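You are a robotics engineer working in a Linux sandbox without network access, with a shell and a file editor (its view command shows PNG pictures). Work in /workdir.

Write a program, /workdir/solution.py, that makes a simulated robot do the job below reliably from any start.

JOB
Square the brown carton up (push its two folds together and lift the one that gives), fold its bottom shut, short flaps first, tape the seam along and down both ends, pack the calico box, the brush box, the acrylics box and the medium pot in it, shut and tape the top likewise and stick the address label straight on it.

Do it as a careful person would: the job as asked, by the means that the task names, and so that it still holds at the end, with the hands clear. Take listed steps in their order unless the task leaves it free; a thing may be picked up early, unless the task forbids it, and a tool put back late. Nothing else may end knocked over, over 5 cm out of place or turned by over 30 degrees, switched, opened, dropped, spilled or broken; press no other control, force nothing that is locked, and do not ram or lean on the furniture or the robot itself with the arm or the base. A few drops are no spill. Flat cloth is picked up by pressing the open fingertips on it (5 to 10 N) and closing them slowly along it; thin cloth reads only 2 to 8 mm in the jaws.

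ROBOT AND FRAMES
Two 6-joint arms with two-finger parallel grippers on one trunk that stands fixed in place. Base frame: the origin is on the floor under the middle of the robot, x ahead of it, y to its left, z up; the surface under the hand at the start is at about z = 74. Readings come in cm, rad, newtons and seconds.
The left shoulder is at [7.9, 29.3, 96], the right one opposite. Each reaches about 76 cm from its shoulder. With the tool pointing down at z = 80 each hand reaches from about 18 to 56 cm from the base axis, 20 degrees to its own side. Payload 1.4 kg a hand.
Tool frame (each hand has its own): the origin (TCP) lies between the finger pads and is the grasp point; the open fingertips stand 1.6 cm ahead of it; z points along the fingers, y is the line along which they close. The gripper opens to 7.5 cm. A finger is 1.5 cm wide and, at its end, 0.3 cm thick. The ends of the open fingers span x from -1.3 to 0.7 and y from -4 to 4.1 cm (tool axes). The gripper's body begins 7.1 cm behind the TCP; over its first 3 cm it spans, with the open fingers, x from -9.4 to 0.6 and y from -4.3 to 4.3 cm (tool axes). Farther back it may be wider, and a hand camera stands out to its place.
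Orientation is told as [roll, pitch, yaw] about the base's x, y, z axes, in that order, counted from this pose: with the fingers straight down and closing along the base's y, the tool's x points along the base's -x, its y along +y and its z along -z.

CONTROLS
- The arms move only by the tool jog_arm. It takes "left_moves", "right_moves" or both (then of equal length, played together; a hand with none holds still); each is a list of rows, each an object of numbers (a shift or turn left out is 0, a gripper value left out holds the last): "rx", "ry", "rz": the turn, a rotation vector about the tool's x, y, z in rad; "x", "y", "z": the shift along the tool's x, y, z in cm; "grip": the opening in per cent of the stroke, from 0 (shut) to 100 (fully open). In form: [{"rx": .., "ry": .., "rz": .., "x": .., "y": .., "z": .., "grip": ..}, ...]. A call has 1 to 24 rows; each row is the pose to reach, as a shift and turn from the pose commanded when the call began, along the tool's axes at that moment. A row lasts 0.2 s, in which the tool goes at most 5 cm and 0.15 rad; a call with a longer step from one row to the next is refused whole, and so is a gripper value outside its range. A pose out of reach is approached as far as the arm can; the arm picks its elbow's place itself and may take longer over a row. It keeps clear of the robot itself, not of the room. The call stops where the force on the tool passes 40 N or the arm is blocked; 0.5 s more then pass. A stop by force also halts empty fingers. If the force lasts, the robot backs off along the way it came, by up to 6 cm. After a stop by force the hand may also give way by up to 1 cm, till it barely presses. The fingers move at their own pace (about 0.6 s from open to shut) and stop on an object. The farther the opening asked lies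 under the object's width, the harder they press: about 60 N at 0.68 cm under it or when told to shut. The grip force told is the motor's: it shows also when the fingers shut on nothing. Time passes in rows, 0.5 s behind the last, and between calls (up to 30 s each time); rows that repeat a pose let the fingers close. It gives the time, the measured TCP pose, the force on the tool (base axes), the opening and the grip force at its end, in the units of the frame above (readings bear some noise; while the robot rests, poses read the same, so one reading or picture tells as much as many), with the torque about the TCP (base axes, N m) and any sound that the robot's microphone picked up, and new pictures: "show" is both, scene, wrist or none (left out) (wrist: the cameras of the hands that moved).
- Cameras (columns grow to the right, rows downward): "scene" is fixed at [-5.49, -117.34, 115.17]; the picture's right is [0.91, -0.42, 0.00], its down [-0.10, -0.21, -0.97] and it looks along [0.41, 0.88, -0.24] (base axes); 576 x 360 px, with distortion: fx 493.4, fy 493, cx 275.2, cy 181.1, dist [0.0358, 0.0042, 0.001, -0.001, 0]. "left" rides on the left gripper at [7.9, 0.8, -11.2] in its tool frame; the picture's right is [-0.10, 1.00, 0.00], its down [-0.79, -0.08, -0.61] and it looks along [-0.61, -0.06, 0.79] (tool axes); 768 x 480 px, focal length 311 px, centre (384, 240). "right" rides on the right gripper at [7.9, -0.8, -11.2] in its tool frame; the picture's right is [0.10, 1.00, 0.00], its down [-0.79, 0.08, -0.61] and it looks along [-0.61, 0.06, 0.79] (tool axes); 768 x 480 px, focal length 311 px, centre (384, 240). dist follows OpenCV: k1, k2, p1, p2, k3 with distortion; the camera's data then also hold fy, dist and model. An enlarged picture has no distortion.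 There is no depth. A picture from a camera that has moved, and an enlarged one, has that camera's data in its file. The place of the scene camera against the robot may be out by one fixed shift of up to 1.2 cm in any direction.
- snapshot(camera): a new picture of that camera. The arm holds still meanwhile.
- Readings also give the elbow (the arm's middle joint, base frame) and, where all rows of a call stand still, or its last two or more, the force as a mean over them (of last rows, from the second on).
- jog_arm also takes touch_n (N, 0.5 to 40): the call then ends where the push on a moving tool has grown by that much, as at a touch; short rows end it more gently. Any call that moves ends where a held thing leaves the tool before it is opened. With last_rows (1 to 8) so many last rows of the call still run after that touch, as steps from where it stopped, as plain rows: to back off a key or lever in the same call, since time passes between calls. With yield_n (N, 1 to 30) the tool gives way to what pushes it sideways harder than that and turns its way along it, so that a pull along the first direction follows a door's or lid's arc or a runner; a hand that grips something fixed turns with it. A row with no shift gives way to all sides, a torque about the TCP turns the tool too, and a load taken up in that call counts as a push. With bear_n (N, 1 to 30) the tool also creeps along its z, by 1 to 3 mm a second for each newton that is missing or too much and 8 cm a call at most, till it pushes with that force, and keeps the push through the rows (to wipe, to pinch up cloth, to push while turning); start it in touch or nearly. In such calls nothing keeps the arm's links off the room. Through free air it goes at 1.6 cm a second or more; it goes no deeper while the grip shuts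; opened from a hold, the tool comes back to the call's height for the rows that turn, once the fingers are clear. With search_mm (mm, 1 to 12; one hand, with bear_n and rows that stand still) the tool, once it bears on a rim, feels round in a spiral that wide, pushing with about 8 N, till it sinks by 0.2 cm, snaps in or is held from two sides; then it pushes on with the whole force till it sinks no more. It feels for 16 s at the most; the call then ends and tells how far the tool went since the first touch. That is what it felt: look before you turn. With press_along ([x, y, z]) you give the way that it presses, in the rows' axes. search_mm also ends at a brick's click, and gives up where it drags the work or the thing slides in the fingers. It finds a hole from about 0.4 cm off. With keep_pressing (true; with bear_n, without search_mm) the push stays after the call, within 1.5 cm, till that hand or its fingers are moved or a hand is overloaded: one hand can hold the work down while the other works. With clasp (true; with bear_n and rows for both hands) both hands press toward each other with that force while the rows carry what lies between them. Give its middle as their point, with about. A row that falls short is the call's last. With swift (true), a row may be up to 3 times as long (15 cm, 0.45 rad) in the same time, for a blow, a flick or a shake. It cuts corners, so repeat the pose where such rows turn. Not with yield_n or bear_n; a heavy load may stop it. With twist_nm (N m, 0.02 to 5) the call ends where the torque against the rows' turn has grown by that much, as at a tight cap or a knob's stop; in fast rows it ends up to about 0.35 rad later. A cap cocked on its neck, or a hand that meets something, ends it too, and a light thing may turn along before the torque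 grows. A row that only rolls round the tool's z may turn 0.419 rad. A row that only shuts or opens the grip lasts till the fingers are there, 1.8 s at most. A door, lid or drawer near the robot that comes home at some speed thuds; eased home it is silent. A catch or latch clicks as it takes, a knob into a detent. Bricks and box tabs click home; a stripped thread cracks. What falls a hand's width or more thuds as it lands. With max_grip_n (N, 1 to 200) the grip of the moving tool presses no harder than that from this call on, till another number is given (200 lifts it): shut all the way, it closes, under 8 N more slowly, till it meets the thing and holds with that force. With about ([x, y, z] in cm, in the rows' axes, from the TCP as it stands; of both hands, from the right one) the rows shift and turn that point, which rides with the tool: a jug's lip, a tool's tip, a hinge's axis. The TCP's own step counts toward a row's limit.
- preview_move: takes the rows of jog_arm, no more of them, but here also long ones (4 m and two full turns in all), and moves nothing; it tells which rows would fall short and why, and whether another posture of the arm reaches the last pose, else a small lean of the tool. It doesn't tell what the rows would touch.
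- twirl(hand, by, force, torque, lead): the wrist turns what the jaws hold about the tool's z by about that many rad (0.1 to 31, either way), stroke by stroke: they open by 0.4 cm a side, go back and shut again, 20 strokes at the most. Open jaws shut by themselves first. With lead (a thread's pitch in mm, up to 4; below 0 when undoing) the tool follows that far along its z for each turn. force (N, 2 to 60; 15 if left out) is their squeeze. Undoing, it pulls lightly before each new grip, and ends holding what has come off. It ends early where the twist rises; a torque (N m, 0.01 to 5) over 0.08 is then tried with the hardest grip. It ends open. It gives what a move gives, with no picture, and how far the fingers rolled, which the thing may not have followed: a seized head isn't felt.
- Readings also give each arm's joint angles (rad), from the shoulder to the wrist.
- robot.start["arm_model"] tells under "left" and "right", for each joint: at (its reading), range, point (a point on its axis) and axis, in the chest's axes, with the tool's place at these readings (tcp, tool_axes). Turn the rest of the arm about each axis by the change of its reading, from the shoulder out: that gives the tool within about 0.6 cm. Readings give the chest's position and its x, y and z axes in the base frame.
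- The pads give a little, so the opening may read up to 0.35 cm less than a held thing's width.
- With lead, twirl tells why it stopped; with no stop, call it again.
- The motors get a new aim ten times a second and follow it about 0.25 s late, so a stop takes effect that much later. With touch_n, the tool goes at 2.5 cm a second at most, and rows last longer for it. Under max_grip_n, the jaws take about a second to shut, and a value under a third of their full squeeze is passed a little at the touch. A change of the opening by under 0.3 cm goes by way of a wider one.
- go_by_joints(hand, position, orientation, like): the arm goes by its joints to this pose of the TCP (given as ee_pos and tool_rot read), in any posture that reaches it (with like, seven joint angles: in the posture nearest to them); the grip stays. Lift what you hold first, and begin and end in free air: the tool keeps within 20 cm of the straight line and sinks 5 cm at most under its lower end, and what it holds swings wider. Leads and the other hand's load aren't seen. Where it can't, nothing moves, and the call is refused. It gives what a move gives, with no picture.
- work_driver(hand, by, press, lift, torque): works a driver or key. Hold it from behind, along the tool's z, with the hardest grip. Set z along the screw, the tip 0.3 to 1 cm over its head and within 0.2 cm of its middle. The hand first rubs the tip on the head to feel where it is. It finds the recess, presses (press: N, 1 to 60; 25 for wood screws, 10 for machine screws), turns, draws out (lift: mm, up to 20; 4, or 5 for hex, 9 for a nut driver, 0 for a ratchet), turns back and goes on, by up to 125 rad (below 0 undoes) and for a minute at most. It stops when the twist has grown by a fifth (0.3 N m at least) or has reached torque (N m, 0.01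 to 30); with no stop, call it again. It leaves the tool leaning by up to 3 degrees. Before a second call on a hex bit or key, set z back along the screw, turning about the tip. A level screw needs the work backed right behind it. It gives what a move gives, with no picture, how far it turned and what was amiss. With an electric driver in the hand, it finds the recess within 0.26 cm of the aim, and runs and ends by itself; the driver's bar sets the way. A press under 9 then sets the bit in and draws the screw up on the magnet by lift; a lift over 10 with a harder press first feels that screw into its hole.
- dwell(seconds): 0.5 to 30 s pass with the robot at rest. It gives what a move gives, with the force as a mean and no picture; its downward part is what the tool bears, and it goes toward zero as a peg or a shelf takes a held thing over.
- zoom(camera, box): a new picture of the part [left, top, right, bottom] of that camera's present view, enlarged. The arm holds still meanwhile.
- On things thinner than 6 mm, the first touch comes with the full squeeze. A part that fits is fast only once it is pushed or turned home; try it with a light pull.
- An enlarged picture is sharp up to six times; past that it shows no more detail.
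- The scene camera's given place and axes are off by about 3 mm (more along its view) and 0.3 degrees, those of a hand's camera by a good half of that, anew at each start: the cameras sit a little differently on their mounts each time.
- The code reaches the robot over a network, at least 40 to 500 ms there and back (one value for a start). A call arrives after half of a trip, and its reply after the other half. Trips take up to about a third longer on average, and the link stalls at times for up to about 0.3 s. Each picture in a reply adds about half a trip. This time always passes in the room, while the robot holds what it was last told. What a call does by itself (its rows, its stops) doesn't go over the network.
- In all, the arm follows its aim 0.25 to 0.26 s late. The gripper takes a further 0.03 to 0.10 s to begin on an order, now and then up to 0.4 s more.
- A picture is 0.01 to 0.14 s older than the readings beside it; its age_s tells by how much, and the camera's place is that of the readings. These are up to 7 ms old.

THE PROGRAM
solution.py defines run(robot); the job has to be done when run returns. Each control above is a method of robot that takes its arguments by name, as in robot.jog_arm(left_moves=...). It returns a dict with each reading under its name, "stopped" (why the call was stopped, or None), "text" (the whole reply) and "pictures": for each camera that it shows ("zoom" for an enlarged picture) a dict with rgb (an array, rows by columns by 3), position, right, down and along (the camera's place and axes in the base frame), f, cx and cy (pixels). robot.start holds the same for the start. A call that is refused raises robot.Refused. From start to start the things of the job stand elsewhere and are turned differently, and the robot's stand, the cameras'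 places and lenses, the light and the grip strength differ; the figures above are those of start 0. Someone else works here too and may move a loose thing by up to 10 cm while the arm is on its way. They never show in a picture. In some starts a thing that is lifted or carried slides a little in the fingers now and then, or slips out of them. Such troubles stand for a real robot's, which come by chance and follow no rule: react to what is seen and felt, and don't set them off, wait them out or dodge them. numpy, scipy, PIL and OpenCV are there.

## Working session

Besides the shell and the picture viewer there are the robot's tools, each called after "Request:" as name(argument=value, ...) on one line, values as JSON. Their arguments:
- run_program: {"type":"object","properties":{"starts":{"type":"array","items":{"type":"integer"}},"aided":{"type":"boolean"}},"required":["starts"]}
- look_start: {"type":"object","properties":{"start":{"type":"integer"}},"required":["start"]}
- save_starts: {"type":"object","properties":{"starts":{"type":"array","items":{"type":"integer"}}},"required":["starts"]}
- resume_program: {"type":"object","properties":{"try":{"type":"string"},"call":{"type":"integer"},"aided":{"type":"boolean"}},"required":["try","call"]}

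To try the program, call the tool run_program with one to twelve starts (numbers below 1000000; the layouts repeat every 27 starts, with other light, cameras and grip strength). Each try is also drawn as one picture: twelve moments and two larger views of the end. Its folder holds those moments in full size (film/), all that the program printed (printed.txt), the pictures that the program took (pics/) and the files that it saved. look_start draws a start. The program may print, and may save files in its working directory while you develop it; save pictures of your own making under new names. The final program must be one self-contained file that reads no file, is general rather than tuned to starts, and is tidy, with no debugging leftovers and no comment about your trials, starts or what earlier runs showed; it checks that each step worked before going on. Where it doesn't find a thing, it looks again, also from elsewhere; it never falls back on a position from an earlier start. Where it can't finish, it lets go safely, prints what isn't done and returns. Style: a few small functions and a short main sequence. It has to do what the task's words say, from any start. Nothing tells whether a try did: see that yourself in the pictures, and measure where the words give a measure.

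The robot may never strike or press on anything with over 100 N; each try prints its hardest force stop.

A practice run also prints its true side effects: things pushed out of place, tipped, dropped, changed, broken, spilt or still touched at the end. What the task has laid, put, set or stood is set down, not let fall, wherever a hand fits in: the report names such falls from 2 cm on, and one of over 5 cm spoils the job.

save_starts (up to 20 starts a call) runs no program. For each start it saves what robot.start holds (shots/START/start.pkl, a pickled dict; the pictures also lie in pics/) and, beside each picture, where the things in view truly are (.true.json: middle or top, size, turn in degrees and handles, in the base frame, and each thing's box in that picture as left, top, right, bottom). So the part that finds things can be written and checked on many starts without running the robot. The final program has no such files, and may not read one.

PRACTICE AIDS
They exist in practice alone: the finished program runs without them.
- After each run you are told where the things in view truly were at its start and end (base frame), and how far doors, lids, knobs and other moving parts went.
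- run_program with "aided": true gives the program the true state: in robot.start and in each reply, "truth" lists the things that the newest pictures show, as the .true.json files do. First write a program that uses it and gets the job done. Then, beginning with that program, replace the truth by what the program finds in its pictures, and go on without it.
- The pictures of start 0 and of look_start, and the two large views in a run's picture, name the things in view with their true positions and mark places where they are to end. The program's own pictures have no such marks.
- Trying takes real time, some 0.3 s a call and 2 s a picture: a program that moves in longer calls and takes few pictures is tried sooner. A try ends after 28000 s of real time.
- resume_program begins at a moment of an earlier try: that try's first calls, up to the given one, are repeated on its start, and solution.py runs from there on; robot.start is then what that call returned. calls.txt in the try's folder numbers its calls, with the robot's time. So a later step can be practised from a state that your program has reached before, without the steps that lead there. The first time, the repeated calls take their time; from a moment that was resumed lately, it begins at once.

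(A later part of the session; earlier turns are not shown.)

```bash
cd /workdir && wc -l src/*.py exp/common.py && cat src/a_core.py
```

```text
  409 src/a_core.py
  163 src/b_calib.py
   20 src/c_survey.py
  137 src/d_see.py
  175 src/e_things.py
  164 src/f_bench.py
  168 src/g_square.py
  285 src/h_close.py
  124 src/i_pack.py
   39 src/j_main.py
  132 src/z_dev.py
   53 exp/common.py
 1869 total
import contextlib
import itertools
import re

import cv2
import numpy as np
from scipy import sparse
from scipy.optimize import least_squares
from scipy.sparse.csgraph import connected_components
from scipy.spatial.transform import Rotation

HANDS = ('left', 'right')
TABLE = 74.0

# ---------------------------------------------------------------- geometry


def turn(axis, degrees):
    """The pose that turns about x, y or z."""
    i, j = {'x': (1, 2), 'y': (2, 0), 'z': (0, 1)}[axis]
    c, s = np.cos(np.radians(degrees)), np.sin(np.radians(degrees))
    T = np.eye(4)
    T[i, i], T[i, j], T[j, i], T[j, j] = c, -s, s, c
    return T


def shift(x=0.0, y=0.0, z=0.0):
    T = np.eye(4)
    T[:3, 3] = x, y, z
    return T


def pose(position, R):
    T = shift(*position)
    T[:3, :3] = R
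    return T


def inv(T):
    return pose(-T[:3, :3].T @ T[:3, 3], T[:3, :3].T)


def apply(T, points):
    return np.asarray(points, float) @ T[:3, :3].T + T[:3, 3]


def unit(v):
    return np.asarray(v, float) / np.linalg.norm(v, axis=-1, keepdims=True)


def rotvec(R):
    return Rotation.from_matrix(R[:3, :3]).as_rotvec()


def matrix(vector):
    return cv2.Rodrigues(np.asarray(vector, float))[0]


def blend(A, B, s):
    return pose(A[:3, 3] * (1 - s) + B[:3, 3] * s, matrix(s * rotvec(B @ inv(A))) @ A[:3, :3])


def gap(A, B):
    """Distance (cm) and angle (degrees) between two poses."""
    cosine = (np.trace(A[:3, :3].T @ B[:3, :3]) - 1) / 2
    return np.linalg.norm(A[:3, 3] - B[:3, 3]), np.degrees(np.arccos(np.clip(cosine, -1, 1)))


def wrap(degrees, period=360.0):
    return (degrees + period / 2) % period - period / 2


def heading(v):
    return np.degrees(np.arctan2(v[1], v[0]))


def toward(bearing, dip):
    return (turn('z', bearing) @ turn('y', dip))[:3, 0]


def on_table(x, y, bearing):
    return shift(x, y, TABLE) @ turn('z', bearing)


def lattice(*axes):
    return np.stack(np.meshgrid(*axes, indexing='ij'), -1).reshape(-1, len(axes)).astype(float)


# ---------------------------------------------------------------- the arms

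LIMITS = np.array([[-2.583, 3.019], [-1.536, 2.059], [0.42, 3.054],
                   [-1.536, 1.536], [0.035, 3.107], [-2.059, 2.059]])
FRICTION = np.radians([0.35, 1.1, 0.96, 0.83, 0.72, 0.62])  # how far each motor trails its aim
PLAY = np.radians([0.36, 0.1, 0.06, 0.38, 0.36, 0.87])      # how far each link can trail its motor
LEAD = FRICTION + PLAY * np.tanh(FRICTION / 0.01)
STIFFNESS = np.array([8000, 8000, 8000, 1000, 1000, 1000])  # N cm per rad
TIP = np.array([-0.3, 0.0, 1.6])
EDGE = np.array([0.55, 0.0, 1.6])                           # the end of the fingers' straight edge
DOWN = turn('y', 180)
FREE = np.zeros(3)
UP = np.array([0.0, 0.0, 1.0])
PARK = {'left': [-0.3, -0.5, 1.85, 1.2, 1.57, 0], 'right': [-0.45, -0.35, 1.85, 1.2, 1.57, 0]}


def hull(width):
    """Points on the outside of a hand with its jaws so far open."""
    finger = [[x, width / 2 + y, z] for back, y, z in ((-1, 0.3, 1.6), (-2.9, 0.8, -2), (-6, 1.4, -4.5), (-9.4, 2.1, -7))
              for x in (back, back / 2, 0.6)]
    return np.r_[finger, np.multiply(finger, [1, -1, 1]), lattice((-9.4, -4.4, 0.6), (-4.4, 0, 4.4), (-7.1, -10)),
                 lattice((5, 9.6), (-1.9, 1.9), (-10.4, -12.9)), lattice((-8, -1), (-3.5, 3.5), (-14, -19))]


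class Unfinished(Exception):
    """A step of the job has not worked."""


def require(condition, trouble):
    if not condition:
        raise Unfinished(trouble)


class Arm:
    """One arm's kinematics and what is known of its state."""

    def __init__(self, hand, start):
        self.hand, self.side = hand, 1 if hand == 'right' else -1
        self.base = np.array([6.0, -30.0 * self.side, 96.0])
        self.offset, self.drift = np.zeros(6), np.zeros(3)
        self.hold(None)
        self.read(start)
        self.sent, self.astray = self.motors, False
        self.relax()
        view = start['pictures'][hand]
        axes = Rotation.from_matrix(np.array([view['right'], view['down'], view['along']]).T)
        self.camera = inv(self.fk(self.motors)) @ pose(view['position'], axes.as_matrix())
        self.grey = np.median(view['rgb'][380:450, 250:500], axis=(0, 1))   # the gripper's own colour

    def read(self, reply):
        self.motors = np.delete(reply[self.hand + '_joint angles'], 2)
        self.width = reply[self.hand + '_gripper_width']
        self.force = np.array(reply[self.hand + '_wrist_force'])

    def hold(self, thing, grasp=None):
        self.load, self.grasp, self.tip = thing, grasp, TIP

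    def check_load(self):
        thing = self.load
        if thing and np.abs(self.width - thing.size[1:] + 0.1).min() > 0.6:
            self.hold(None)
            thing.lost = True
            raise Unfinished(f'the {thing.name} is not in the fingers')

    def relax(self):
        """Aim at where the arm is."""
        self.aim, self.goal = self.motors, self.joints
        self.lead, self.bias, self.give = np.zeros((3, 6))
        self.push = np.zeros(3)

    def row(self, aim, width):
        step = inv(self.fk(self.sent)) @ self.fk(aim)
        row = dict(zip(('x', 'y', 'z', 'rx', 'ry', 'rz'), map(float, np.r_[step[:3, 3], rotvec(step)])))
        return row if width is None else dict(row, grip=float(np.clip(width / 0.075, 0, 100)))

    @property
    def joints(self):
        """The true joint angles: the motors', their zero errors and the gears' play."""
        return self.motors + self.offset + PLAY * np.tanh((self.motors - self.sent) / 0.01)

    @property
    def pose(self):
        return self.fk(self.joints)

    def chain(self, q):
        """The tool's pose, and a point on and the direction of each joint's axis."""
        d, s = np.degrees(q), self.side
        links = [shift(*self.base + self.drift) @ turn('z', s * d[0]), shift(2) @ turn('y', d[1]),
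                 shift(z=26.4) @ turn('y', d[2]), shift(-6, 0, 24.5) @ turn('y', d[3]),
                 shift(z=7.4) @ turn('x', s * (d[4] - 90)), turn('z', s * d[5])]
        frames = np.array(list(itertools.accumulate(links, np.matmul)))
        axes = frames[range(6), :3, [2, 1, 1, 1, 0, 2]] * np.array([s, 1, 1, 1, s, s])[:, None]
        return frames[5] @ shift(4.4, 0, 16.63), frames[:, :3, 3], axes

    def fk(self, q):
        return self.chain(q)[0]

    def ik(self, T):
        """Joint angles for a pose, and the room (rad) left to the nearest limit."""
        wrist = apply(T, [-4.4, 0, -16.63]) - self.base - self.drift
        yaw = np.arctan2(wrist[1], wrist[0])
        R = (turn('z', -np.degrees(yaw)) @ T)[:3, :3]
        pitch = np.arctan2(R[0, 2], R[2, 2]) % (2 * np.pi)
        bend = -np.arcsin(np.clip(R[1, 2], -1, 1))
        roll = np.arctan2(R[1, 0], R[1, 1])
        r = np.hypot(*wrist[:2]) - 2 - 7.4 * np.sin(pitch)
        z = wrist[2] - 7.4 * np.cos(pitch)
        upper, fore, crook = 26.4, np.hypot(24.5, 6), np.arctan2(6, 24.5)
        cosine = (r * r + z * z - upper ** 2 - fore ** 2) / (2 * upper * fore)
        elbow = np.arccos(np.clip(cosine, -1, 1))
        lift = np.arctan2(r, z) - np.arctan2(fore * np.sin(elbow), upper + fore * np.cos(elbow))
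        q = np.array([self.side * yaw, lift, elbow + crook, pitch - lift - elbow - crook,
                      np.pi / 2 + self.side * bend, self.side * roll])
        motors = q - self.offset
        room = min(np.min(motors - LIMITS[:, 0]), np.min(LIMITS[:, 1] - motors))
        return q, room - 3 * max(cosine - 1, 0)

    def outline(self, T, width):
        """Points on the outside of the hand, its wrist motor and the forearm at a pose."""
        _, points, axes = self.chain(self.ik(T)[0])
        spine = np.r_[[points[4] - 6.5 * self.side * axes[4]], np.linspace(points[2], points[3], 5)]
        return np.r_[apply(T, hull(width)), np.concatenate(spine[:, None] + lattice(*[(-3, 3)] * 3))]

    def extent(self):
        """Points on the outside of the hand and of its load, in the tool's frame."""
        return np.r_[hull(self.width), apply(inv(self.grasp), self.load.foot())] if self.load else hull(self.width)

    def vantage(self, target, distance, slope=85, bearing=None):
        """The posture in which the camera sees a point from a distance, as near to that slope as it can."""
        facing = shift(*target) @ turn('z', heading(target - self.base) if bearing is None else bearing)
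        sight = self.camera @ turn('x', 15) @ turn('z', -90) @ shift(z=distance)
        options = [(*self.ik(facing @ turn('y', 90 + dip) @ turn('z', roll) @ inv(sight)), abs(dip - slope))
                   for dip in range(20, 95, 5) for roll in (0, 45, -45, 90, -90)]
        return max(options, key=lambda option: 300 * min(option[1], 0.08) - option[2])[0]

    def within_reach(self, T, room=0.05):
        """A pose, turned outward about the tip as far as the reach demands."""
        tip = apply(T, self.tip)
        axis = unit(np.cross(T[:3, 2], tip - self.base))
        leans = [0] if self.ik(T)[1] > room else np.arange(0, 0.9, 0.025)
        options = {lean: pose(tip, matrix(lean * axis)) @ shift(*-tip) @ T for lean in leans}
        return options[max(leans, key=lambda lean: min(self.ik(options[lean])[1], room) - 0.5 * lean)]

    def posture(self, end):
        """The joint angles nearest to a pose, or to other joint angles, within the limits."""
        return np.clip(self.ik(self.within_reach(end))[0] if np.ndim(end) == 2 else end, *LIMITS.T + self.offset)

    def route(self, end, over):
        """Postures that take the hand and its load up to a height over the table, across and down to an end."""
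        def raised(q, share=1.0):
            T, rise = self.fk(q), 0
            for _ in range(2):
                rise += max(TABLE + over - apply(self.fk(self.posture(shift(z=rise) @ T)), extent)[:, 2].min(), 0)
            return self.posture(shift(z=share * rise) @ T) if share * rise > 0 else q
        end, shares, extent = self.posture(end), (0, 0.2, 0.4, 0.7), self.extent()
        return np.array([raised(self.goal, s) for s in shares] + [raised(q) for q in np.linspace(self.goal, end, 7)]
                        + [raised(end, s) for s in shares[::-1]])

    def stages(self, way):
        """The (pose, push) pairs of a way, from the present goal on."""
        stages = [(self.fk(self.goal), self.push)]
        for stage in way if isinstance(way, list) else [way]:
            T, push = stage if isinstance(stage, tuple) else (stage, stages[-1][1])
            stages.append((T, np.array(push, float)))
        return stages

    def aim_for(self, q, push):
        """The motors' aim that takes the joints on to q against their friction."""
        self.push = push
        give = self.strain(q)
        self.lead = np.clip(self.lead + 4 * (q - self.goal) + give - self.give, -LEAD, LEAD)
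        self.goal, self.give = q, give
        aim = q - self.offset + self.lead + self.bias + give
        return np.clip(aim, LIMITS[:, 0] + 0.01, LIMITS[:, 1] - 0.01)

    def strain(self, q):
        """How far the soft joints give under the load and under the push that the tip is to exert."""
        T, points, axes = self.chain(q)
        torques = np.cross(axes, apply(T, self.tip) - points) @ self.push
        if self.load:
            middle = apply(T @ inv(self.grasp), self.load.solids[-1].mean(0))
            torques += np.cross(axes, middle - points)[:, 2] * self.load.weight
        return torques / STIFFNESS

    def felt(self):
        """The push that the tip exerts, told by how far the joints are off their aims."""
        T, points, axes = self.chain(self.joints)
        give = np.cross(axes, apply(T, self.tip) - points) / STIFFNESS[:, None]
        extra = self.sent - self.motors - self.strain(self.joints) - self.lead * FRICTION / LEAD
        return self.push + np.linalg.lstsq(give / FRICTION[:, None], extra / FRICTION, rcond=None)[0]


class Rig:
    """Moves the hands along paths of true poses and takes pictures."""

    def __init__(self, robot):
        self.robot = robot
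        self.arms = {hand: Arm(hand, robot.start) for hand in HANDS}
        self.left, self.right = self.arms['left'], self.arms['right']
        self.reply = robot.start

    def free_arms(self):
        return [arm for arm in self.arms.values() if not (arm.load or arm.push.any())]

    def play(self, aims, grips=None, **options):
        """Run rows of motor aims, with jaw widths spread over them."""
        count = max(map(len, aims.values()))
        rows = [{hand: [aims[hand][i] if hand in aims else arm.aim, None] for hand, arm in self.arms.items()}
                for i in range(count)]
        for hand, widths in (grips or {}).items():
            widths = np.atleast_1d(widths)
            for row, s in zip(rows, np.linspace(0, 1, count)):
                row[hand][1] = np.interp(s, np.linspace(0, 1, len(widths)), widths)
        for hand, arm in self.arms.items():
            arm.aim = rows[-1][hand][0]
        interruptions = 0
        while rows:
            rows = self.subdivide(rows)
            hands = [hand for hand, arm in self.arms.items() if hand in aims or np.any(arm.sent != arm.aim)]
            stopped = self.send(rows[:24], hands, **options)
            done = re.search(r'row (\d+)', stopped)
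            rows = rows[min(int(done[1]) if done else 24, len(rows)) - ('left the tool' in stopped):]
            interruptions += bool(stopped)
            strained = 'blocked' in stopped and len(self.free_arms()) < 2
            require(interruptions < 6 and (strained or re.search('^$|left the tool|out of reach', stopped)), stopped)

    def send(self, rows, hands, **options):
        """Run rows in one call; tells what cut them short, if anything did."""
        moves = {hand + '_moves': [self.arms[hand].row(*row[hand]) for row in rows] for hand in hands}
        self.reply = self.robot.jog_arm(**moves, **options)
        stopped, short = self.reply['stopped'], re.findall('out of reach.*', self.reply['text'])
        for hand, arm in self.arms.items():
            arm.read(self.reply)
            arm.sent = arm.motors if stopped else rows[-1][hand][0]
            arm.astray = not stopped and (arm.astray or short and hand in hands)
            if arm.astray:
                self.anchor(arm)
        for arm in self.arms.values():
            arm.check_load()
        return stopped or ' '.join(short)

    def anchor(self, arm):
        """Rows that fall short leave the commanded pose unknown: make it the measured one."""
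        arm.sent = arm.motors + arm.give + arm.lead / 2
        position, orientation, like = (self.reply[arm.hand + key] for key in ('_ee_pos', '_tool_rot', '_joint angles'))
        with contextlib.suppress(self.robot.Refused):
            self.robot.go_by_joints(hand=arm.hand, position=position, orientation=orientation, like=like)
            arm.sent, arm.astray = arm.motors, False

    def subdivide(self, rows):
        """Split rows that are longer than the controller allows."""
        short, last = [], {hand: arm.sent for hand, arm in self.arms.items()}
        for row in rows:
            gaps = [gap(arm.fk(last[hand]), arm.fk(row[hand][0])) for hand, arm in self.arms.items()]
            n = int(np.max(np.array(gaps) / [4.6, 7.9])) + 1
            short += [{hand: [q + (last[hand] - q) * i / n, width] for hand, (q, width) in row.items()}
                      for i in reversed(range(n))]
            last = {hand: row[hand][0] for hand in row}
        return short

    def run_joints(self, paths, grips=None, hold=1, **options):
        aims = {hand: [self.arms[hand].aim_for(*step) for step in path] for hand, path in paths.items()}
        self.play({hand: a + a[-1:] * hold for hand, a in aims.items()}, grips, **options)

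    def move(self, left=None, right=None, speed=15.0, **options):
        """Straight moves through a stage or a list of stages; two lists run in step.

        A stage is a pose, or a pose and the push that the tip is to exert there."""
        ways = {hand: self.arms[hand].stages(way) for hand, way in zip(HANDS, (left, right)) if way is not None}
        paths = {hand: [] for hand in ways}
        for k in range(1, max(map(len, ways.values()))):
            legs = {hand: way[k - 1] + way[k] for hand, way in ways.items()}
            sizes = np.array([(*gap(A, B), np.linalg.norm(b - a)) for A, a, B, b in legs.values()])
            n = int(np.max(sizes / [0.2 * speed, min(7.0, 0.8 * speed), 2.1])) + 1
            for (hand, (A, a, B, b)), s in itertools.product(legs.items(), np.arange(1, n + 1) / n):
                paths[hand].append((self.arms[hand].posture(blend(A, B, s)), a + s * (b - a)))
        self.run_joints(paths, **options)

    def swing(self, left=None, right=None, over=0.0, **options):
        """Moves by the joints to poses or joint angles, keeping so high over the table on the way."""
        routes = {hand: self.arms[hand].route(end, over) for hand, end in zip(HANDS, (left, right)) if end is not None}
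        steps = {hand: np.abs(np.diff(route, axis=0)).max(1) for hand, route in routes.items()}
        gone = {hand: np.r_[0, np.cumsum(step + np.minimum(step, 0.04))] for hand, step in steps.items()}
        shares = np.sin(np.linspace(0, np.pi / 2, int(max(g[-1] for g in gone.values()) / 0.22) + 3)[1:]) ** 2
        paths = {hand: np.transpose([np.interp(shares * gone[hand][-1], gone[hand], joint) for joint in route.T])
                 for hand, route in routes.items()}
        for hand in paths:
            self.arms[hand].bias = np.zeros(6)
        self.run_joints({hand: [(q, FREE) for q in path] for hand, path in paths.items()}, **options)

    def settle(self, *hands, within=0.2, tries=3):
        """Correct what friction and load leave between the hands and their goals."""
        for _ in range(tries):
            aims = {}
            for hand in hands:
                arm = self.arms[hand]
                distance, angle = gap(arm.pose, arm.fk(arm.goal))
                if distance > within or angle > 6 * within:
                    miss = arm.goal - arm.joints
                    least = np.where(miss * arm.lead > 0, 0.002, 0.004)
                    miss[(np.abs(miss) < least) | (np.abs(arm.aim[:, None] - LIMITS).min(1) < 0.011)] = 0
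                    arm.lead = np.where(miss * arm.lead < 0.8 * np.abs(miss) * LEAD, 0.8 * np.sign(miss) * LEAD, arm.lead)
                    arm.bias = arm.bias + 0.8 * miss
                    aims[hand] = [arm.aim_for(arm.goal, arm.push)] * 2
            if not aims:
                return
            self.play(aims)

    def grip(self, force=200, **widths):
        self.play({hand: [self.arms[hand].aim] * 2 for hand in widths}, widths, max_grip_n=force)

    def look(self, camera):
        picture = self.robot.snapshot(camera=camera)['pictures'][camera]
        return View(picture, self.arms.get(camera))


def hand_at(point, along, camera_side, own=TIP):
    """The tool pose with its own point at a point, the fingers along one way and the camera on another side."""
    z = unit(along)
    y = unit(np.cross(z, camera_side))
    return pose(point, np.c_[np.cross(y, z), y, z]) @ shift(*-np.asarray(own))
```

```bash
cd /workdir && cat src/e_things.py
```

```text
# ---------------------------------------------------------------- the things of the job

class Thing:
    """A rigid thing on the table: the prisms that show its colours, and its x, y and bearing."""
    weight, grip_force, lost = 1.0, 30, False

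    def __init__(self, name, colours, solids, symmetry=180, values=(45, -15, 0)):
        self.name, self.colours, self.solids, self.symmetry = name, colours, solids, symmetry
        self.size = np.r_[np.ptp(solids[0], axis=0)[:2], solids[0][:, 2].max()]
        self.values = np.array(values, float)

    @property
    def pose(self):
        return on_table(*self.values[:3])

    def shape(self, values):
        return [apply(on_table(*values), solid) for solid in self.solids]

    def bulk(self):
        return self.solids

    def foot(self):
        return np.concatenate([lattice(*np.linspace(s.min(0), s.max(0), 7).T[:2], [0]) for s in self.bulk()])

    def distance(self, points):
        local = apply(inv(self.pose), points)
        return min(np.maximum(s.min(0) - 9 * UP - local, local - s.max(0)).max(-1).min() for s in self.bulk())

    def grasp(self, bearing=0, along=0, lean=0, side=0):
        """The tool's pose in the thing's frame."""
        tips = turn('z', bearing) @ shift(along, 0, max(self.size[2] - 2.7, 0.6))
        return tips @ turn('x', side) @ turn('y', lean) @ DOWN @ shift(*-TIP)

    def styles(self):
        """The ways to grasp it, each with how awkward it is."""
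        slack = min(self.size[0] / 2 - 2.2, 5)
        options = itertools.product(range(0, 360, max(self.symmetry, 20)), {slack * k / 2 for k in range(-2, 3)},
                                    range(-30, 31, 10), (0, -12, 12))
        return {style: np.abs(style) @ [0, 0.4, 0.07, 0.2] for style in options}

    def find(self, views, reach):
        """Search so far round its last place; tells whether it is there."""
        levels = {z for solid in self.solids for z in solid[:, 2]}
        slices = [(z, [solid[solid[:, 2] == z] for solid in self.solids if z in solid[:, 2]]) for z in levels]
        bearings = self.values[2] + wrap(np.arange(0, self.symmetry, 6), self.symmetry)
        guesses = self.values, np.array(spot(views, self.colours, slices, self.values, reach, bearings))
        return self.accept([fit(views[-4:], self.colours, self.shape, guess, np.array([1, 1, 6]), 0.6)
                            for guess in guesses])

    def accept(self, fits):
        values, support = max(fits, key=lambda found: found[1])
        if support > 0.5:
            self.values = values
        return support > 0.5


class Gun(Thing):
    ROLLER = np.array([14.15, -5.05, 2.75])
    weight, grip_force = 4.0, 200

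    def __init__(self):
        super().__init__('tape gun', ['red'], [block((-15.35, -3.4), (-2.8, -0.6), (1.1, 4.7)),
                                              drum(3.7, 1.0, 3.6, (5.2, 5.4))], 360, (55, -45, 0))

    def bulk(self):
        return [self.solids[0], drum(3.7, 1.0, 5.3, (0, 5.8)), block((6, 15.4), (-6.3, -1), (0, 5.4))]

    def grasp(self, bearing=0, along=0, lean=0, side=0):
        return shift(along - 5.5, -1.7, 2.8) @ turn('y', -lean) @ turn('z', bearing) @ DOWN

    def styles(self):
        return {(0, along, lean): abs(lean - 30) / 15 - along for along in (-0.5, -2, -4) for lean in range(20, 51, 5)}

    @staticmethod
    def swivelled(place, by):
        """Its place after a turn about its heavy end."""
        return np.r_[apply(on_table(*place) @ shift(4) @ turn('z', by), [-4, 0, 0])[:2], place[2] + by]


class Label(Thing):
    def __init__(self):
        super().__init__('address label', ['white'], [block((-4.5, 4.5), (-3, 3), (7.42, 7.52))])

    def bulk(self):
        return self.solids + [block((-2.1, 9.7), (-6, 6), (0, 7.5))]


FAR, LEFT, NEAR, RIGHT = range(4)
FLAT, BOTTOM_UP, ON_ITS_SIDE, UPRIGHT = range(4)


class Carton(Thing):
    """The carton: x, y and bearing of its middle, then its form: the angles of its walls and four flaps, its stance.

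    Its x runs along its length, away from the left arm. The four flaps are those that face up or face the robot."""

    def __init__(self):
        self.name, self.colours = 'carton', ['card', 'tape']
        self.values = np.r_[45.0, -20.0, -90.0, 2.0, np.zeros(4), FLAT]

    @property
    def flaps(self):
        return self.values[4:8]

    @property
    def stance(self):
        return round(self.values[8])

    @property
    def mouth(self):
        """The frame between the long flaps' upper hinges."""
        return self.body(self.values) @ shift(z=4.8)

    def body(self, values):
        """The frame in the middle of the walls, with its z toward the four flaps."""
        stance = round(values[8])
        height = {BOTTOM_UP: 12.4, UPRIGHT: 5.15}.get(stance, 0.35 + 7.5 * np.sin(np.radians(values[3])))
        return on_table(*values[:3]) @ shift(z=height) @ turn('x', 0 if stance % 2 else 90)

    def axle(self, height):
        """A level frame along its length, so high over the middle of its walls."""
        return pose(apply(self.body(self.values), height * UP) if self.stance % 2 or height < 0 else self.body(self.values)[:3, 3], self.pose[:3, :3])

    def turned(self):
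        """Its form after a quarter turn."""
        walls = 180 - self.values[3] if self.stance == BOTTOM_UP else self.values[3]
        return walls, 0, 0, 0, 0, self.stance + 1

    def forms(self):
        """The forms that it may have after a mishap."""
        if self.stance == FLAT:
            return [(walls, 0, 0, 0, 0, FLAT) for walls in (2, 25, 50, 75, 105)]
        flaps = (0, 0, 0, 0), (45, 0, 45, 0), (87, 0, 87, 42), (87, 45, 87, 45), (90, 90, 90, 90)
        return [(self.values[3], *angles, self.stance) for angles in flaps if self.stance % 2]

    def shape(self, values):
        across, solids, others = 7.5 * toward(values[3], 0), [], 90 * (round(values[8]) > BOTTOM_UP)
        for side, middle in enumerate(([11, 0, 0], across, [-11, 0, 0], -across)):
            half, rim, bearing = (11, 4.8, 90 * side) if side % 2 else (7.5, 4.45, values[3] + 90 * side - 90)
            wall = self.body(values) @ shift(*middle) @ turn('z', bearing)
            solids.append(apply(wall, block((0, 0.35), (-half, half), (-rim, rim))))
            for end, angle in ((0, values[4 + side]), (180, others)):
                hinge = wall @ turn('x', end) @ shift(z=rim) @ turn('y', -angle)
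                solids.append(apply(hinge, block((0, 0.35), (0.3 - half, half - 0.3), (0, 7.5))))
        return solids

    def bulk(self):
        length, width = np.abs(7.5 * toward(self.values[3], 0)[:2]) + (11.35, 0.35)
        if self.stance % 2 == 0:
            return [block((-length, length), (-12.3, 12.3), (0, 2 * width))]
        top = self.mouth[2, 3] - TABLE + max(7.5 * np.cos(np.radians(self.flaps)).max(), 0.35)
        return [block((-length, length), (-width, width), (0, top))]

    def find(self, views, reach, forms=()):
        """Search round its last place, in its last form and in others."""
        doubt = (3, 6) if self.stance % 2 else (8, 0.1)
        spread = np.r_[1.5, 1.5, 6, np.repeat(doubt, (1, 4)), 0.1]
        bearings, fits = self.values[2] + np.arange(-3, 3.1, 0.4) * min(reach, 15), []
        for form in (self.values[3:], *forms):
            parts = np.array(self.shape(np.r_[0, 0, 0, form])) - TABLE * UP
            place = spot(views if form[0] < 12 else views[-1:], self.colours, [(parts[..., 2].mean(), parts)],
                         self.values, reach, bearings)
            for blur in (1.8, 0.9):
                fits.append(fit(views[-4:], self.colours, self.shape, np.r_[place, form], spread, blur))
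                place = fits[-1][0][:3]
        return self.accept(fits)


def goods():
    return [Thing('calico box', ['cream', 'white'], [block((-8.5, 8.5), (-2, 2), (3.5, 3.6))]),
            Thing('brush box', ['red'], [block((-8.25, 8.25), (-1.5, 1.5), (0, 2))]),
            Thing('acrylics box', ['blue'], [block((-5, 5), (-2.6, 2.6), (0, 3.4))]),
            Thing('medium pot', ['green'], [drum(0, 0, 2.2, (0, 3.8))], 6)]
```

```bash
cd /workdir && cat src/f_bench.py src/g_square.py
```

```text
# ---------------------------------------------------------------- the bench: looking, finding room and carrying

class Bench:
    """The things on the table, and where there is room between them."""
    CORNER = np.array([0, -90, TABLE])

    def __init__(self, rig):
        views = survey(rig)
        self.rig, self.carton, self.gun, self.label, self.goods = rig, Carton(), Gun(), Label(), goods()
        self.things = [self.carton, self.gun, self.label] + self.goods
        for thing in [thing for thing in self.things if not thing.find(views, 50)]:
            self.locate(thing)
        self.gun_place = self.gun.values.copy()
        votes, seen = chart(views, ['table'], shift(*self.CORNER), (100, 150), 1)
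        self.bare = np.uint8(votes > 0.3 * seen + 0.2)
        for thing in self.things:
            paint(self.bare, (apply(thing.pose, thing.foot()) - self.CORNER)[:, :2], 1)
        self.bare = cv2.erode(cv2.dilate(cv2.medianBlur(self.bare, 3), np.ones((13, 13))), np.ones((15, 15)))

    def travel(self, left=None, right=None, jaws=(None, None)):
        """Take the hands over all things to poses or postures, and set their jaws on the way."""
        top = max(solid[:, 2].max() for thing in self.things for solid in thing.bulk())
        grips = {hand: np.repeat([arm.width, width], 2)
                 for (hand, arm), width in zip(self.rig.arms.items(), jaws) if width is not None}
        self.rig.swing(left, right, over=top + 2.5, grips=grips, hold=3)

    def visit(self, arm, end, width=7.5):
        """Take one hand somewhere, and the other out of its way."""
        ends = {other.hand: PARK[other.hand] for other in self.rig.free_arms()}
        self.travel(**{**ends, arm.hand: end}, jaws=[width if hand == arm.hand else None for hand in HANDS])

    def look_at(self, arm, *vantage):
        self.visit(arm, arm.vantage(*vantage))
        self.view = self.rig.look(arm.hand)
        return self.view

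    def locate(self, thing, *forms, looks=1):
        """Look at a thing; where it is not seen, look again from elsewhere."""
        target = thing.pose[:3, 3] + UP * thing.bulk()[0][:, 2].max() * 0.7
        arms, views = sorted(self.rig.free_arms(), key=lambda arm: np.linalg.norm(arm.base - target)), []
        for k, (arm, reach) in enumerate(((arms[0], 12), (arms[-1], 20), (arms[0], 50))):
            back = k + 2 * (self.rig.right not in arms)
            views.append(self.look_at(arm, target, (36, 42, 46, 48, 46)[back], (60, 50, 40, 45, 30)[back]))
            if len(views) >= looks and thing.find(views, reach, *forms):
                return thing.pose
        raise Unfinished(f'the {thing.name} is not to be found')

    def clearance(self, points, ignored):
        return min(thing.distance(points) for thing in self.others(ignored))

    def others(self, thing):
        return [other for other in self.things if other is not thing]

    def places(self, thing, wish, turns, others, margin=1.5, reach=30):
        """Places on the bare table that keep clear of others, the nearest to the wished one first."""
        steps = np.arange(-reach, reach + 1, 1.5)
        changes, foot = lattice(steps, steps, turns), thing.foot()
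        for values in wish + changes[np.argsort(np.linalg.norm(changes * [1, 1, 0.15], axis=1))]:
            points = apply(on_table(*values), foot)
            columns, rows = np.clip((points - self.CORNER)[:, :2].round(), 0, [99, 149]).astype(int).T
            if self.bare[rows, columns].all() and all(other.distance(points) > margin for other in others):
                yield values

    def holds(self, thing, T, arms, styles):
        """The arms and styles of grasp that can take a thing at a pose, best first, each with its cost."""
        options = []
        for arm, (style, cost) in itertools.product(arms, styles.items()):
            tool = T @ thing.grasp(*style)
            if reaches(arm, tool):
                hand = np.r_[arm.outline(tool, thing.size[1] + 1.6), apply(tool, hull(7.5) - 9 * UP)]
                room = min(self.clearance(hand, thing), self.carton.distance(hand) - 0.8)
                options.append((cost + 8 * max(1 - room, 0) + 0.2 * abs(arm.ik(tool)[0][5]), arm, style))
        return sorted(options, key=lambda option: option[0])

    def plan(self, thing, places):
        """An arm and a grasp that take a thing to one of the first places, or None."""
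        options = self.holds(thing, thing.pose, self.rig.free_arms(), thing.styles())
        options = [(arm, thing.grasp(*style)) for cost, arm, style in options if cost < options[0][0] + 4][:60]
        for place in itertools.islice(places, 400):
            for arm, grasp in options:
                T = on_table(*place) @ grasp
                if reaches(arm, T) and self.clearance(arm.outline(T, thing.size[1] + 2), thing) > 1.2:
                    return arm, grasp, place
        return None


def reaches(arm, T):
    farther = shift(*toward(heading(T[:3, 3] - arm.base), 0) + 4 * UP)
    return arm.ik(T)[1] > 0.05 and arm.ik(farther @ T)[1] > -0.03


def take(bench, thing, arm, grasp):
    """Grip a thing after a last look at it."""
    rig, hand, expected = bench.rig, arm.hand, thing.pose
    bench.visit(arm, expected @ grasp @ shift(z=-9))
    require(thing.find([rig.look(hand)], 4) and np.all(np.less(gap(expected, thing.pose), (2, 12))),
            f'the {thing.name} is no longer where it was')
    rig.move(**{hand: thing.pose @ grasp @ shift(z=-4)}, grips={hand: thing.size[1] + 1.6}, hold=2)
    rig.settle(hand, tries=2)
    rig.move(**{hand: thing.pose @ grasp}, speed=7)
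    rig.grip(thing.grip_force, **{hand: 0})
    arm.hold(thing, shift(z=arm.pose[2, 3] - TABLE - grasp[2, 3]) @ grasp)
    arm.check_load()


def lift_off(arm, height):
    """The way that eases a hand's push and raises it."""
    return [(shift(z=z) @ arm.fk(arm.goal), FREE) for z in (0, height)]


def let_go(rig, arm, slack):
    width = arm.load.size[1] + slack
    arm.hold(None)
    rig.move(**{arm.hand: arm.fk(arm.goal)}, grips={arm.hand: [0, 0, width, width]}, hold=4)
    rig.move(**{arm.hand: lift_off(arm, 5)}, hold=0)


def put_down(bench, arm, place):
    """Carry the held thing to a place on the table, as low as the other things allow."""
    rig, thing, T = bench.rig, arm.load, on_table(*place) @ arm.grasp
    for lift in (3, 5.5, 10, 20):
        if all(bench.clearance(apply(arm.fk(q), arm.extent()), thing) > 1.6 for q in arm.route(T, lift)[4:-4]):
            break
    rig.swing(**{arm.hand: shift(z=3) @ T}, over=lift)
    rig.move(**{arm.hand: [shift(z=z) @ T for z in (0.8, 0.3, -0.15)]}, speed=8)
    require(place is thing.values or arm.pose[2, 3] < T[2, 3] + 0.9, f'the {thing.name} does not come down')
    let_go(rig, arm, 2)
    thing.values = np.array(place)


def carry(bench, thing, places):
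    """Carry a thing to the first of some places that a hand can serve; tells whether there was one."""
    if plan := bench.plan(thing, places):
        arm, grasp, place = plan
        take(bench, thing, arm, grasp)
        put_down(bench, arm, place)
        bench.locate(thing)
    return bool(plan)


def set_aside(bench, thing, kept):
    """Move a thing out of some spaces, toward the left arm."""
    bench.locate(thing)
    wish = np.r_[thing.values[:2] + 8 * unit(bench.rig.left.base[:2] - thing.values[:2]), thing.values[2]]
    require(carry(bench, thing, bench.places(thing, wish, range(-90, 91, 15), kept + bench.others(thing), 2)),
            f'the {thing.name} cannot be moved out of the way')


def free_hands(bench):
    """Draw the empty hands back, put down what is held where it came from, and park the arms."""
    rig = bench.rig
    for arm in rig.arms.values():
        arm.relax()
    with contextlib.suppress(Unfinished):
        rig.move(**{arm.hand: [arm.pose] * 4 + [shift(z=1) @ arm.pose @ shift(z=-3)] for arm in rig.free_arms()},
                 grips={arm.hand: arm.width + 1.2 for arm in rig.free_arms()}, speed=6)
    for arm in rig.arms.values():
        with contextlib.suppress(Unfinished):
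            if arm.load:
                put_down(bench, arm, arm.load.values)
    with contextlib.suppress(Unfinished):
        bench.travel(**PARK)


# ---------------------------------------------------------------- squaring the carton up

def space(xs, ys, at=(0, 0, 0)):
    return Thing('space', [], [block(xs, ys, (0, 9))], values=at)


def relay(bench):
    """Where the left hand lays things down for the right one."""
    return space((-22, -15), (-2, 15), bench.stand)


def make_room(bench):
    """Choose where the carton is to be squared and where it is to stand, and move the goods out of the way."""
    fixtures = [bench.label, bench.gun]
    mats = bench.places(space((-27, 19), (-7, 13)), (47.5, -22.5, -78), range(-48, 7, 6), fixtures)
    bench.mat = max(itertools.islice(mats, 200), key=lambda place: min(place[0], 47), default=None)
    bench.stand = next(bench.places(space((-6, 16), (-7, 12)), (45.7, -15, -42), [0], [bench.label]), None)
    require(bench.mat is not None and bench.stand is not None, 'there is no room to work')
    kept = [space((-22.5, 19), (-12.3, 12.3), values) for values in (bench.mat, bench.carton.values[:3])]
    kept.append(space((-13, 17), (-12.3, 12.3), bench.stand))
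    for thing in bench.goods:
        if min(room.distance(apply(thing.pose, thing.foot())) for room in kept) < 0.3:
            set_aside(bench, thing, kept + [relay(bench)])


def at_fold(arm, C, point, squeeze=0.0, lift=0.0, tilt=0.0):
    """Shut fingertips beside a point of the lying carton, and their push."""
    along = [tilt + 0.18 - 0.1 * arm.side, 0.25, -1]
    T = C @ shift(0.3 * arm.side) @ hand_at(point, along, [0, -1, 0])
    return arm.within_reach(T, 0.5), C[:3, :3] @ [-arm.side * squeeze, 0, lift]


def at_folds(rig, *stages):
    """Both hands' ways through stages of (carton's pose, distance from its fold, height, squeeze, lift)."""
    return [[at_fold(arm, C, [arm.side * (18.5 + off), -1, z], *push) for C, off, z, *push in stages]
            for arm in rig.arms.values()]


def span(rig):
    return np.linalg.norm(apply(rig.left.pose, TIP) - apply(rig.right.pose, TIP))


def touch_folds(bench):
    """Take the flat carton between the fingertips; tells whether it is between them."""
    rig, C = bench.rig, bench.carton.pose
    bench.travel(*(way[0][0] for way in at_folds(rig, (C, 1.8, 2.5))), jaws=(0, 0))
    rig.move(*at_folds(rig, (C, 1.8, 0.3), (C, 1.6, 0.3, 0, -4), (C, 0, 0.3, 3, -4), (C, 0, 0.3, 7, -5)), speed=7)
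    return span(rig) > 36.3


def slide_flat(bench, place):
    """Slide the flat carton between the fingertips to a place."""
    rig, C, goal = bench.rig, bench.carton.pose, on_table(*place)
    if touch_folds(bench):
        beyond = 1.6 / np.dot(gap(C, goal), [1, 0.2])   # the soft arms trail
        rig.move(*at_folds(rig, *((blend(C, goal, s), 0, 0.3, 6, -2) for s in np.linspace(0, 1 + beyond, 5))), speed=8)
        bench.carton.values[:3], C = place, goal
    rig.move(*at_folds(rig, (C, 0, 0.5), (C, 1, 1), (C, 1.5, 3)))


def right_fold(angle, y):
    """Where the right fold is, from the middle of the lower wall, when the walls stand at an angle."""
    return np.array([11, y, 0.3]) + 15 * toward(0, -angle)


def push_folds(bench, peak):
    """Push the two folds together, and lift the right one as it gives."""
    rig, B = bench.rig, bench.carton.pose @ shift(-7.5)

    def follow(*steps):
        stop, push = [], []
        for angle, force in steps:
            fold = right_fold(angle, -1)
            stop.append(at_fold(rig.left, B, [-11, -1, 0.3], 0.6 * force, -12, max(angle - 45, 0) / 120))
            squeeze, _, down = force * unit(fold - [-11, -1, 0.3])
            push.append(at_fold(rig.right, B, fold - 0.55 * UP, squeeze, -down))
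        return rig.move(stop, push, speed=8)
    if touch_folds(bench):
        follow((2, 9), (2, 18))
        follow((6, peak), (20, peak - 5), (30, 16), (45, 11)); say('45','l','r')
        if span(rig) < 36.3:
            follow((60, 8), (75, 6), (90, 5), (75, 4), (60, 3), (40, 0))
        else:
            follow((20, 8), (2, 6), (2, 0))
    rig.move([at_fold(rig.left, B, [-11 - z / 2, -1, 0.3 + z]) for z in (0, 4)],
             [at_fold(rig.right, B, [x, -1, 9]) for x in (25, 27)])
    bench.carton.values[:4] = *apply(B, [5.8, 0, 0])[:2], heading(B[:3, 0]), 40


def set_walls(bench, seconds):
    """Pin the carton down by a flap and hold its walls far past square, so that they spring back to square."""
    rig, carton = bench.rig, bench.carton
    angle = carton.values[3]
    B = carton.pose @ shift(-7.5 * np.cos(np.radians(angle)))

    def pin(y, z, press=0):
        return B @ hand_at([-1.5, y, z], [0.55, 0.7, -0.8], [-1, 0, 0]), -press * UP

    def wall(a, off=0.5):
        return at_fold(rig.right, B, right_fold(a, -3) - 2.5 * toward(0, -max(a, 90)) + [off, 0, 0], tilt=-a / 300)
    bench.visit(rig.left, pin(-14, 2)[0], 0)
    rig.move([pin(-10, 1.8), pin(-10, 0.8), pin(-10, 0.9, 9)], speed=8)
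    bench.visit(rig.right, wall(angle, 2.5)[0], 0)
    rig.move(right=[wall(a) for a in np.linspace(angle, 139, 11)], speed=10); say('over','l','r')
    rig.robot.dwell(seconds=seconds)
    rig.move(right=[wall(a) for a in np.linspace(130, 80, 5)] + [wall(80, 2)], speed=12)
    rig.move([pin(-10, 0.8), pin(-10.5, 2.5), pin(-14, 3)], speed=8)
    carton.values[:4] = *B[:2, 3], carton.values[2], 90
    bench.travel(right=PARK['right'])


def square_up(bench):
    carton = bench.carton
    for attempt in range(7):
        C = bench.locate(carton, carton.forms() if attempt else [])
        angle = carton.values[3]
        if angle > 86:
            return
        if angle > 20:
            set_walls(bench, 6)
        elif np.any(np.greater(gap(C, on_table(*bench.mat)), (3, 8))):
            slide_flat(bench, bench.mat)
        else:
            push_folds(bench, 26 + attempt)
    raise Unfinished('the carton does not come square')


def clasp(axis, roll, off=0.0, force=0.0):
    """Both hands' stages for holding the carton by its ends: two left fingers can roll it on one right finger."""
    left = hand_at(FREE, toward(0, 48), [0, 1, 0]) if np.isnan(roll) else turn('x', roll) @ hand_at(FREE, toward(0, 30), -UP)
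    right = hand_at(FREE, [-0.42, 0.75, -0.5], [0, -0.5, -0.75], TIP + [0, 4.05, 0])
    return (axis @ shift(-11.35 - off) @ left, force * axis[:3, 0]), (axis @ shift(11.35) @ right, -force * axis[:3, 0])


def set_on_stand(bench, turning):
    """Lift the carton, maybe turn its upper side away from the robot, and set it down where it is to stand."""
    rig, carton, form = bench.rig, bench.carton, bench.carton.values[3:]
    pivot, roll = 1.5 * (carton.stance + turning == UPRIGHT or not turning), 45 if turning else np.nan
    start = carton.axle(pivot)
    bench.travel(*(T for T, _ in clasp(start, roll, 3)), jaws=(5.5 * turning, 1))
    rig.settle(*HANDS, tries=1)
    rig.move(*in_step(clasp(start, roll), clasp(start, roll, 0, 6)), speed=4, grips=dict(right=[1, 7.5, 7.5])); say('clasp','l','r')
    require(all(gap(arm.pose, arm.fk(arm.goal))[0] < 2.2 for arm in rig.arms.values()), 'the carton is not clasped')
    carton.values = np.r_[bench.stand, carton.turned() if turning else form]
    end = carton.axle(pivot)
    high = [shift(z=TABLE + 16.5 - axis[2, 3] if turning else 0.7) @ axis for axis in (start, end)]
    rig.move(*in_step(*(clasp(blend(*high, s), roll * (1 - 2 * s), 0, 6) for s in np.linspace(0, 1, 10)),
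                      clasp(end, -roll, 0, 6)), speed=8); say('down','l','r')
    rig.move(*in_step(clasp(end, -roll), clasp(end, -roll, 3)), speed=6, grips=dict(right=[7.5, 7.5, 1]))
    bench.locate(carton, [form] * turning)


def in_step(*pairs):
    return map(list, zip(*pairs))


def stand_carton(bench, stance):
    """Bring the carton into a stance on the place where it is to stand."""
    carton = bench.carton
    for _ in range(5):
        placed = np.all(np.less(gap(carton.pose, on_table(*bench.stand)), (2.5, 7)))
        if placed and carton.stance == stance:
            return
        roomy = bench.label.distance(apply(clasp(carton.axle(0), 45, 3)[0][0], hull(5.5))) > 2
        set_on_stand(bench, bool(carton.stance < stance and (placed or roomy)))
    raise Unfinished('the carton does not stand as it should')
```

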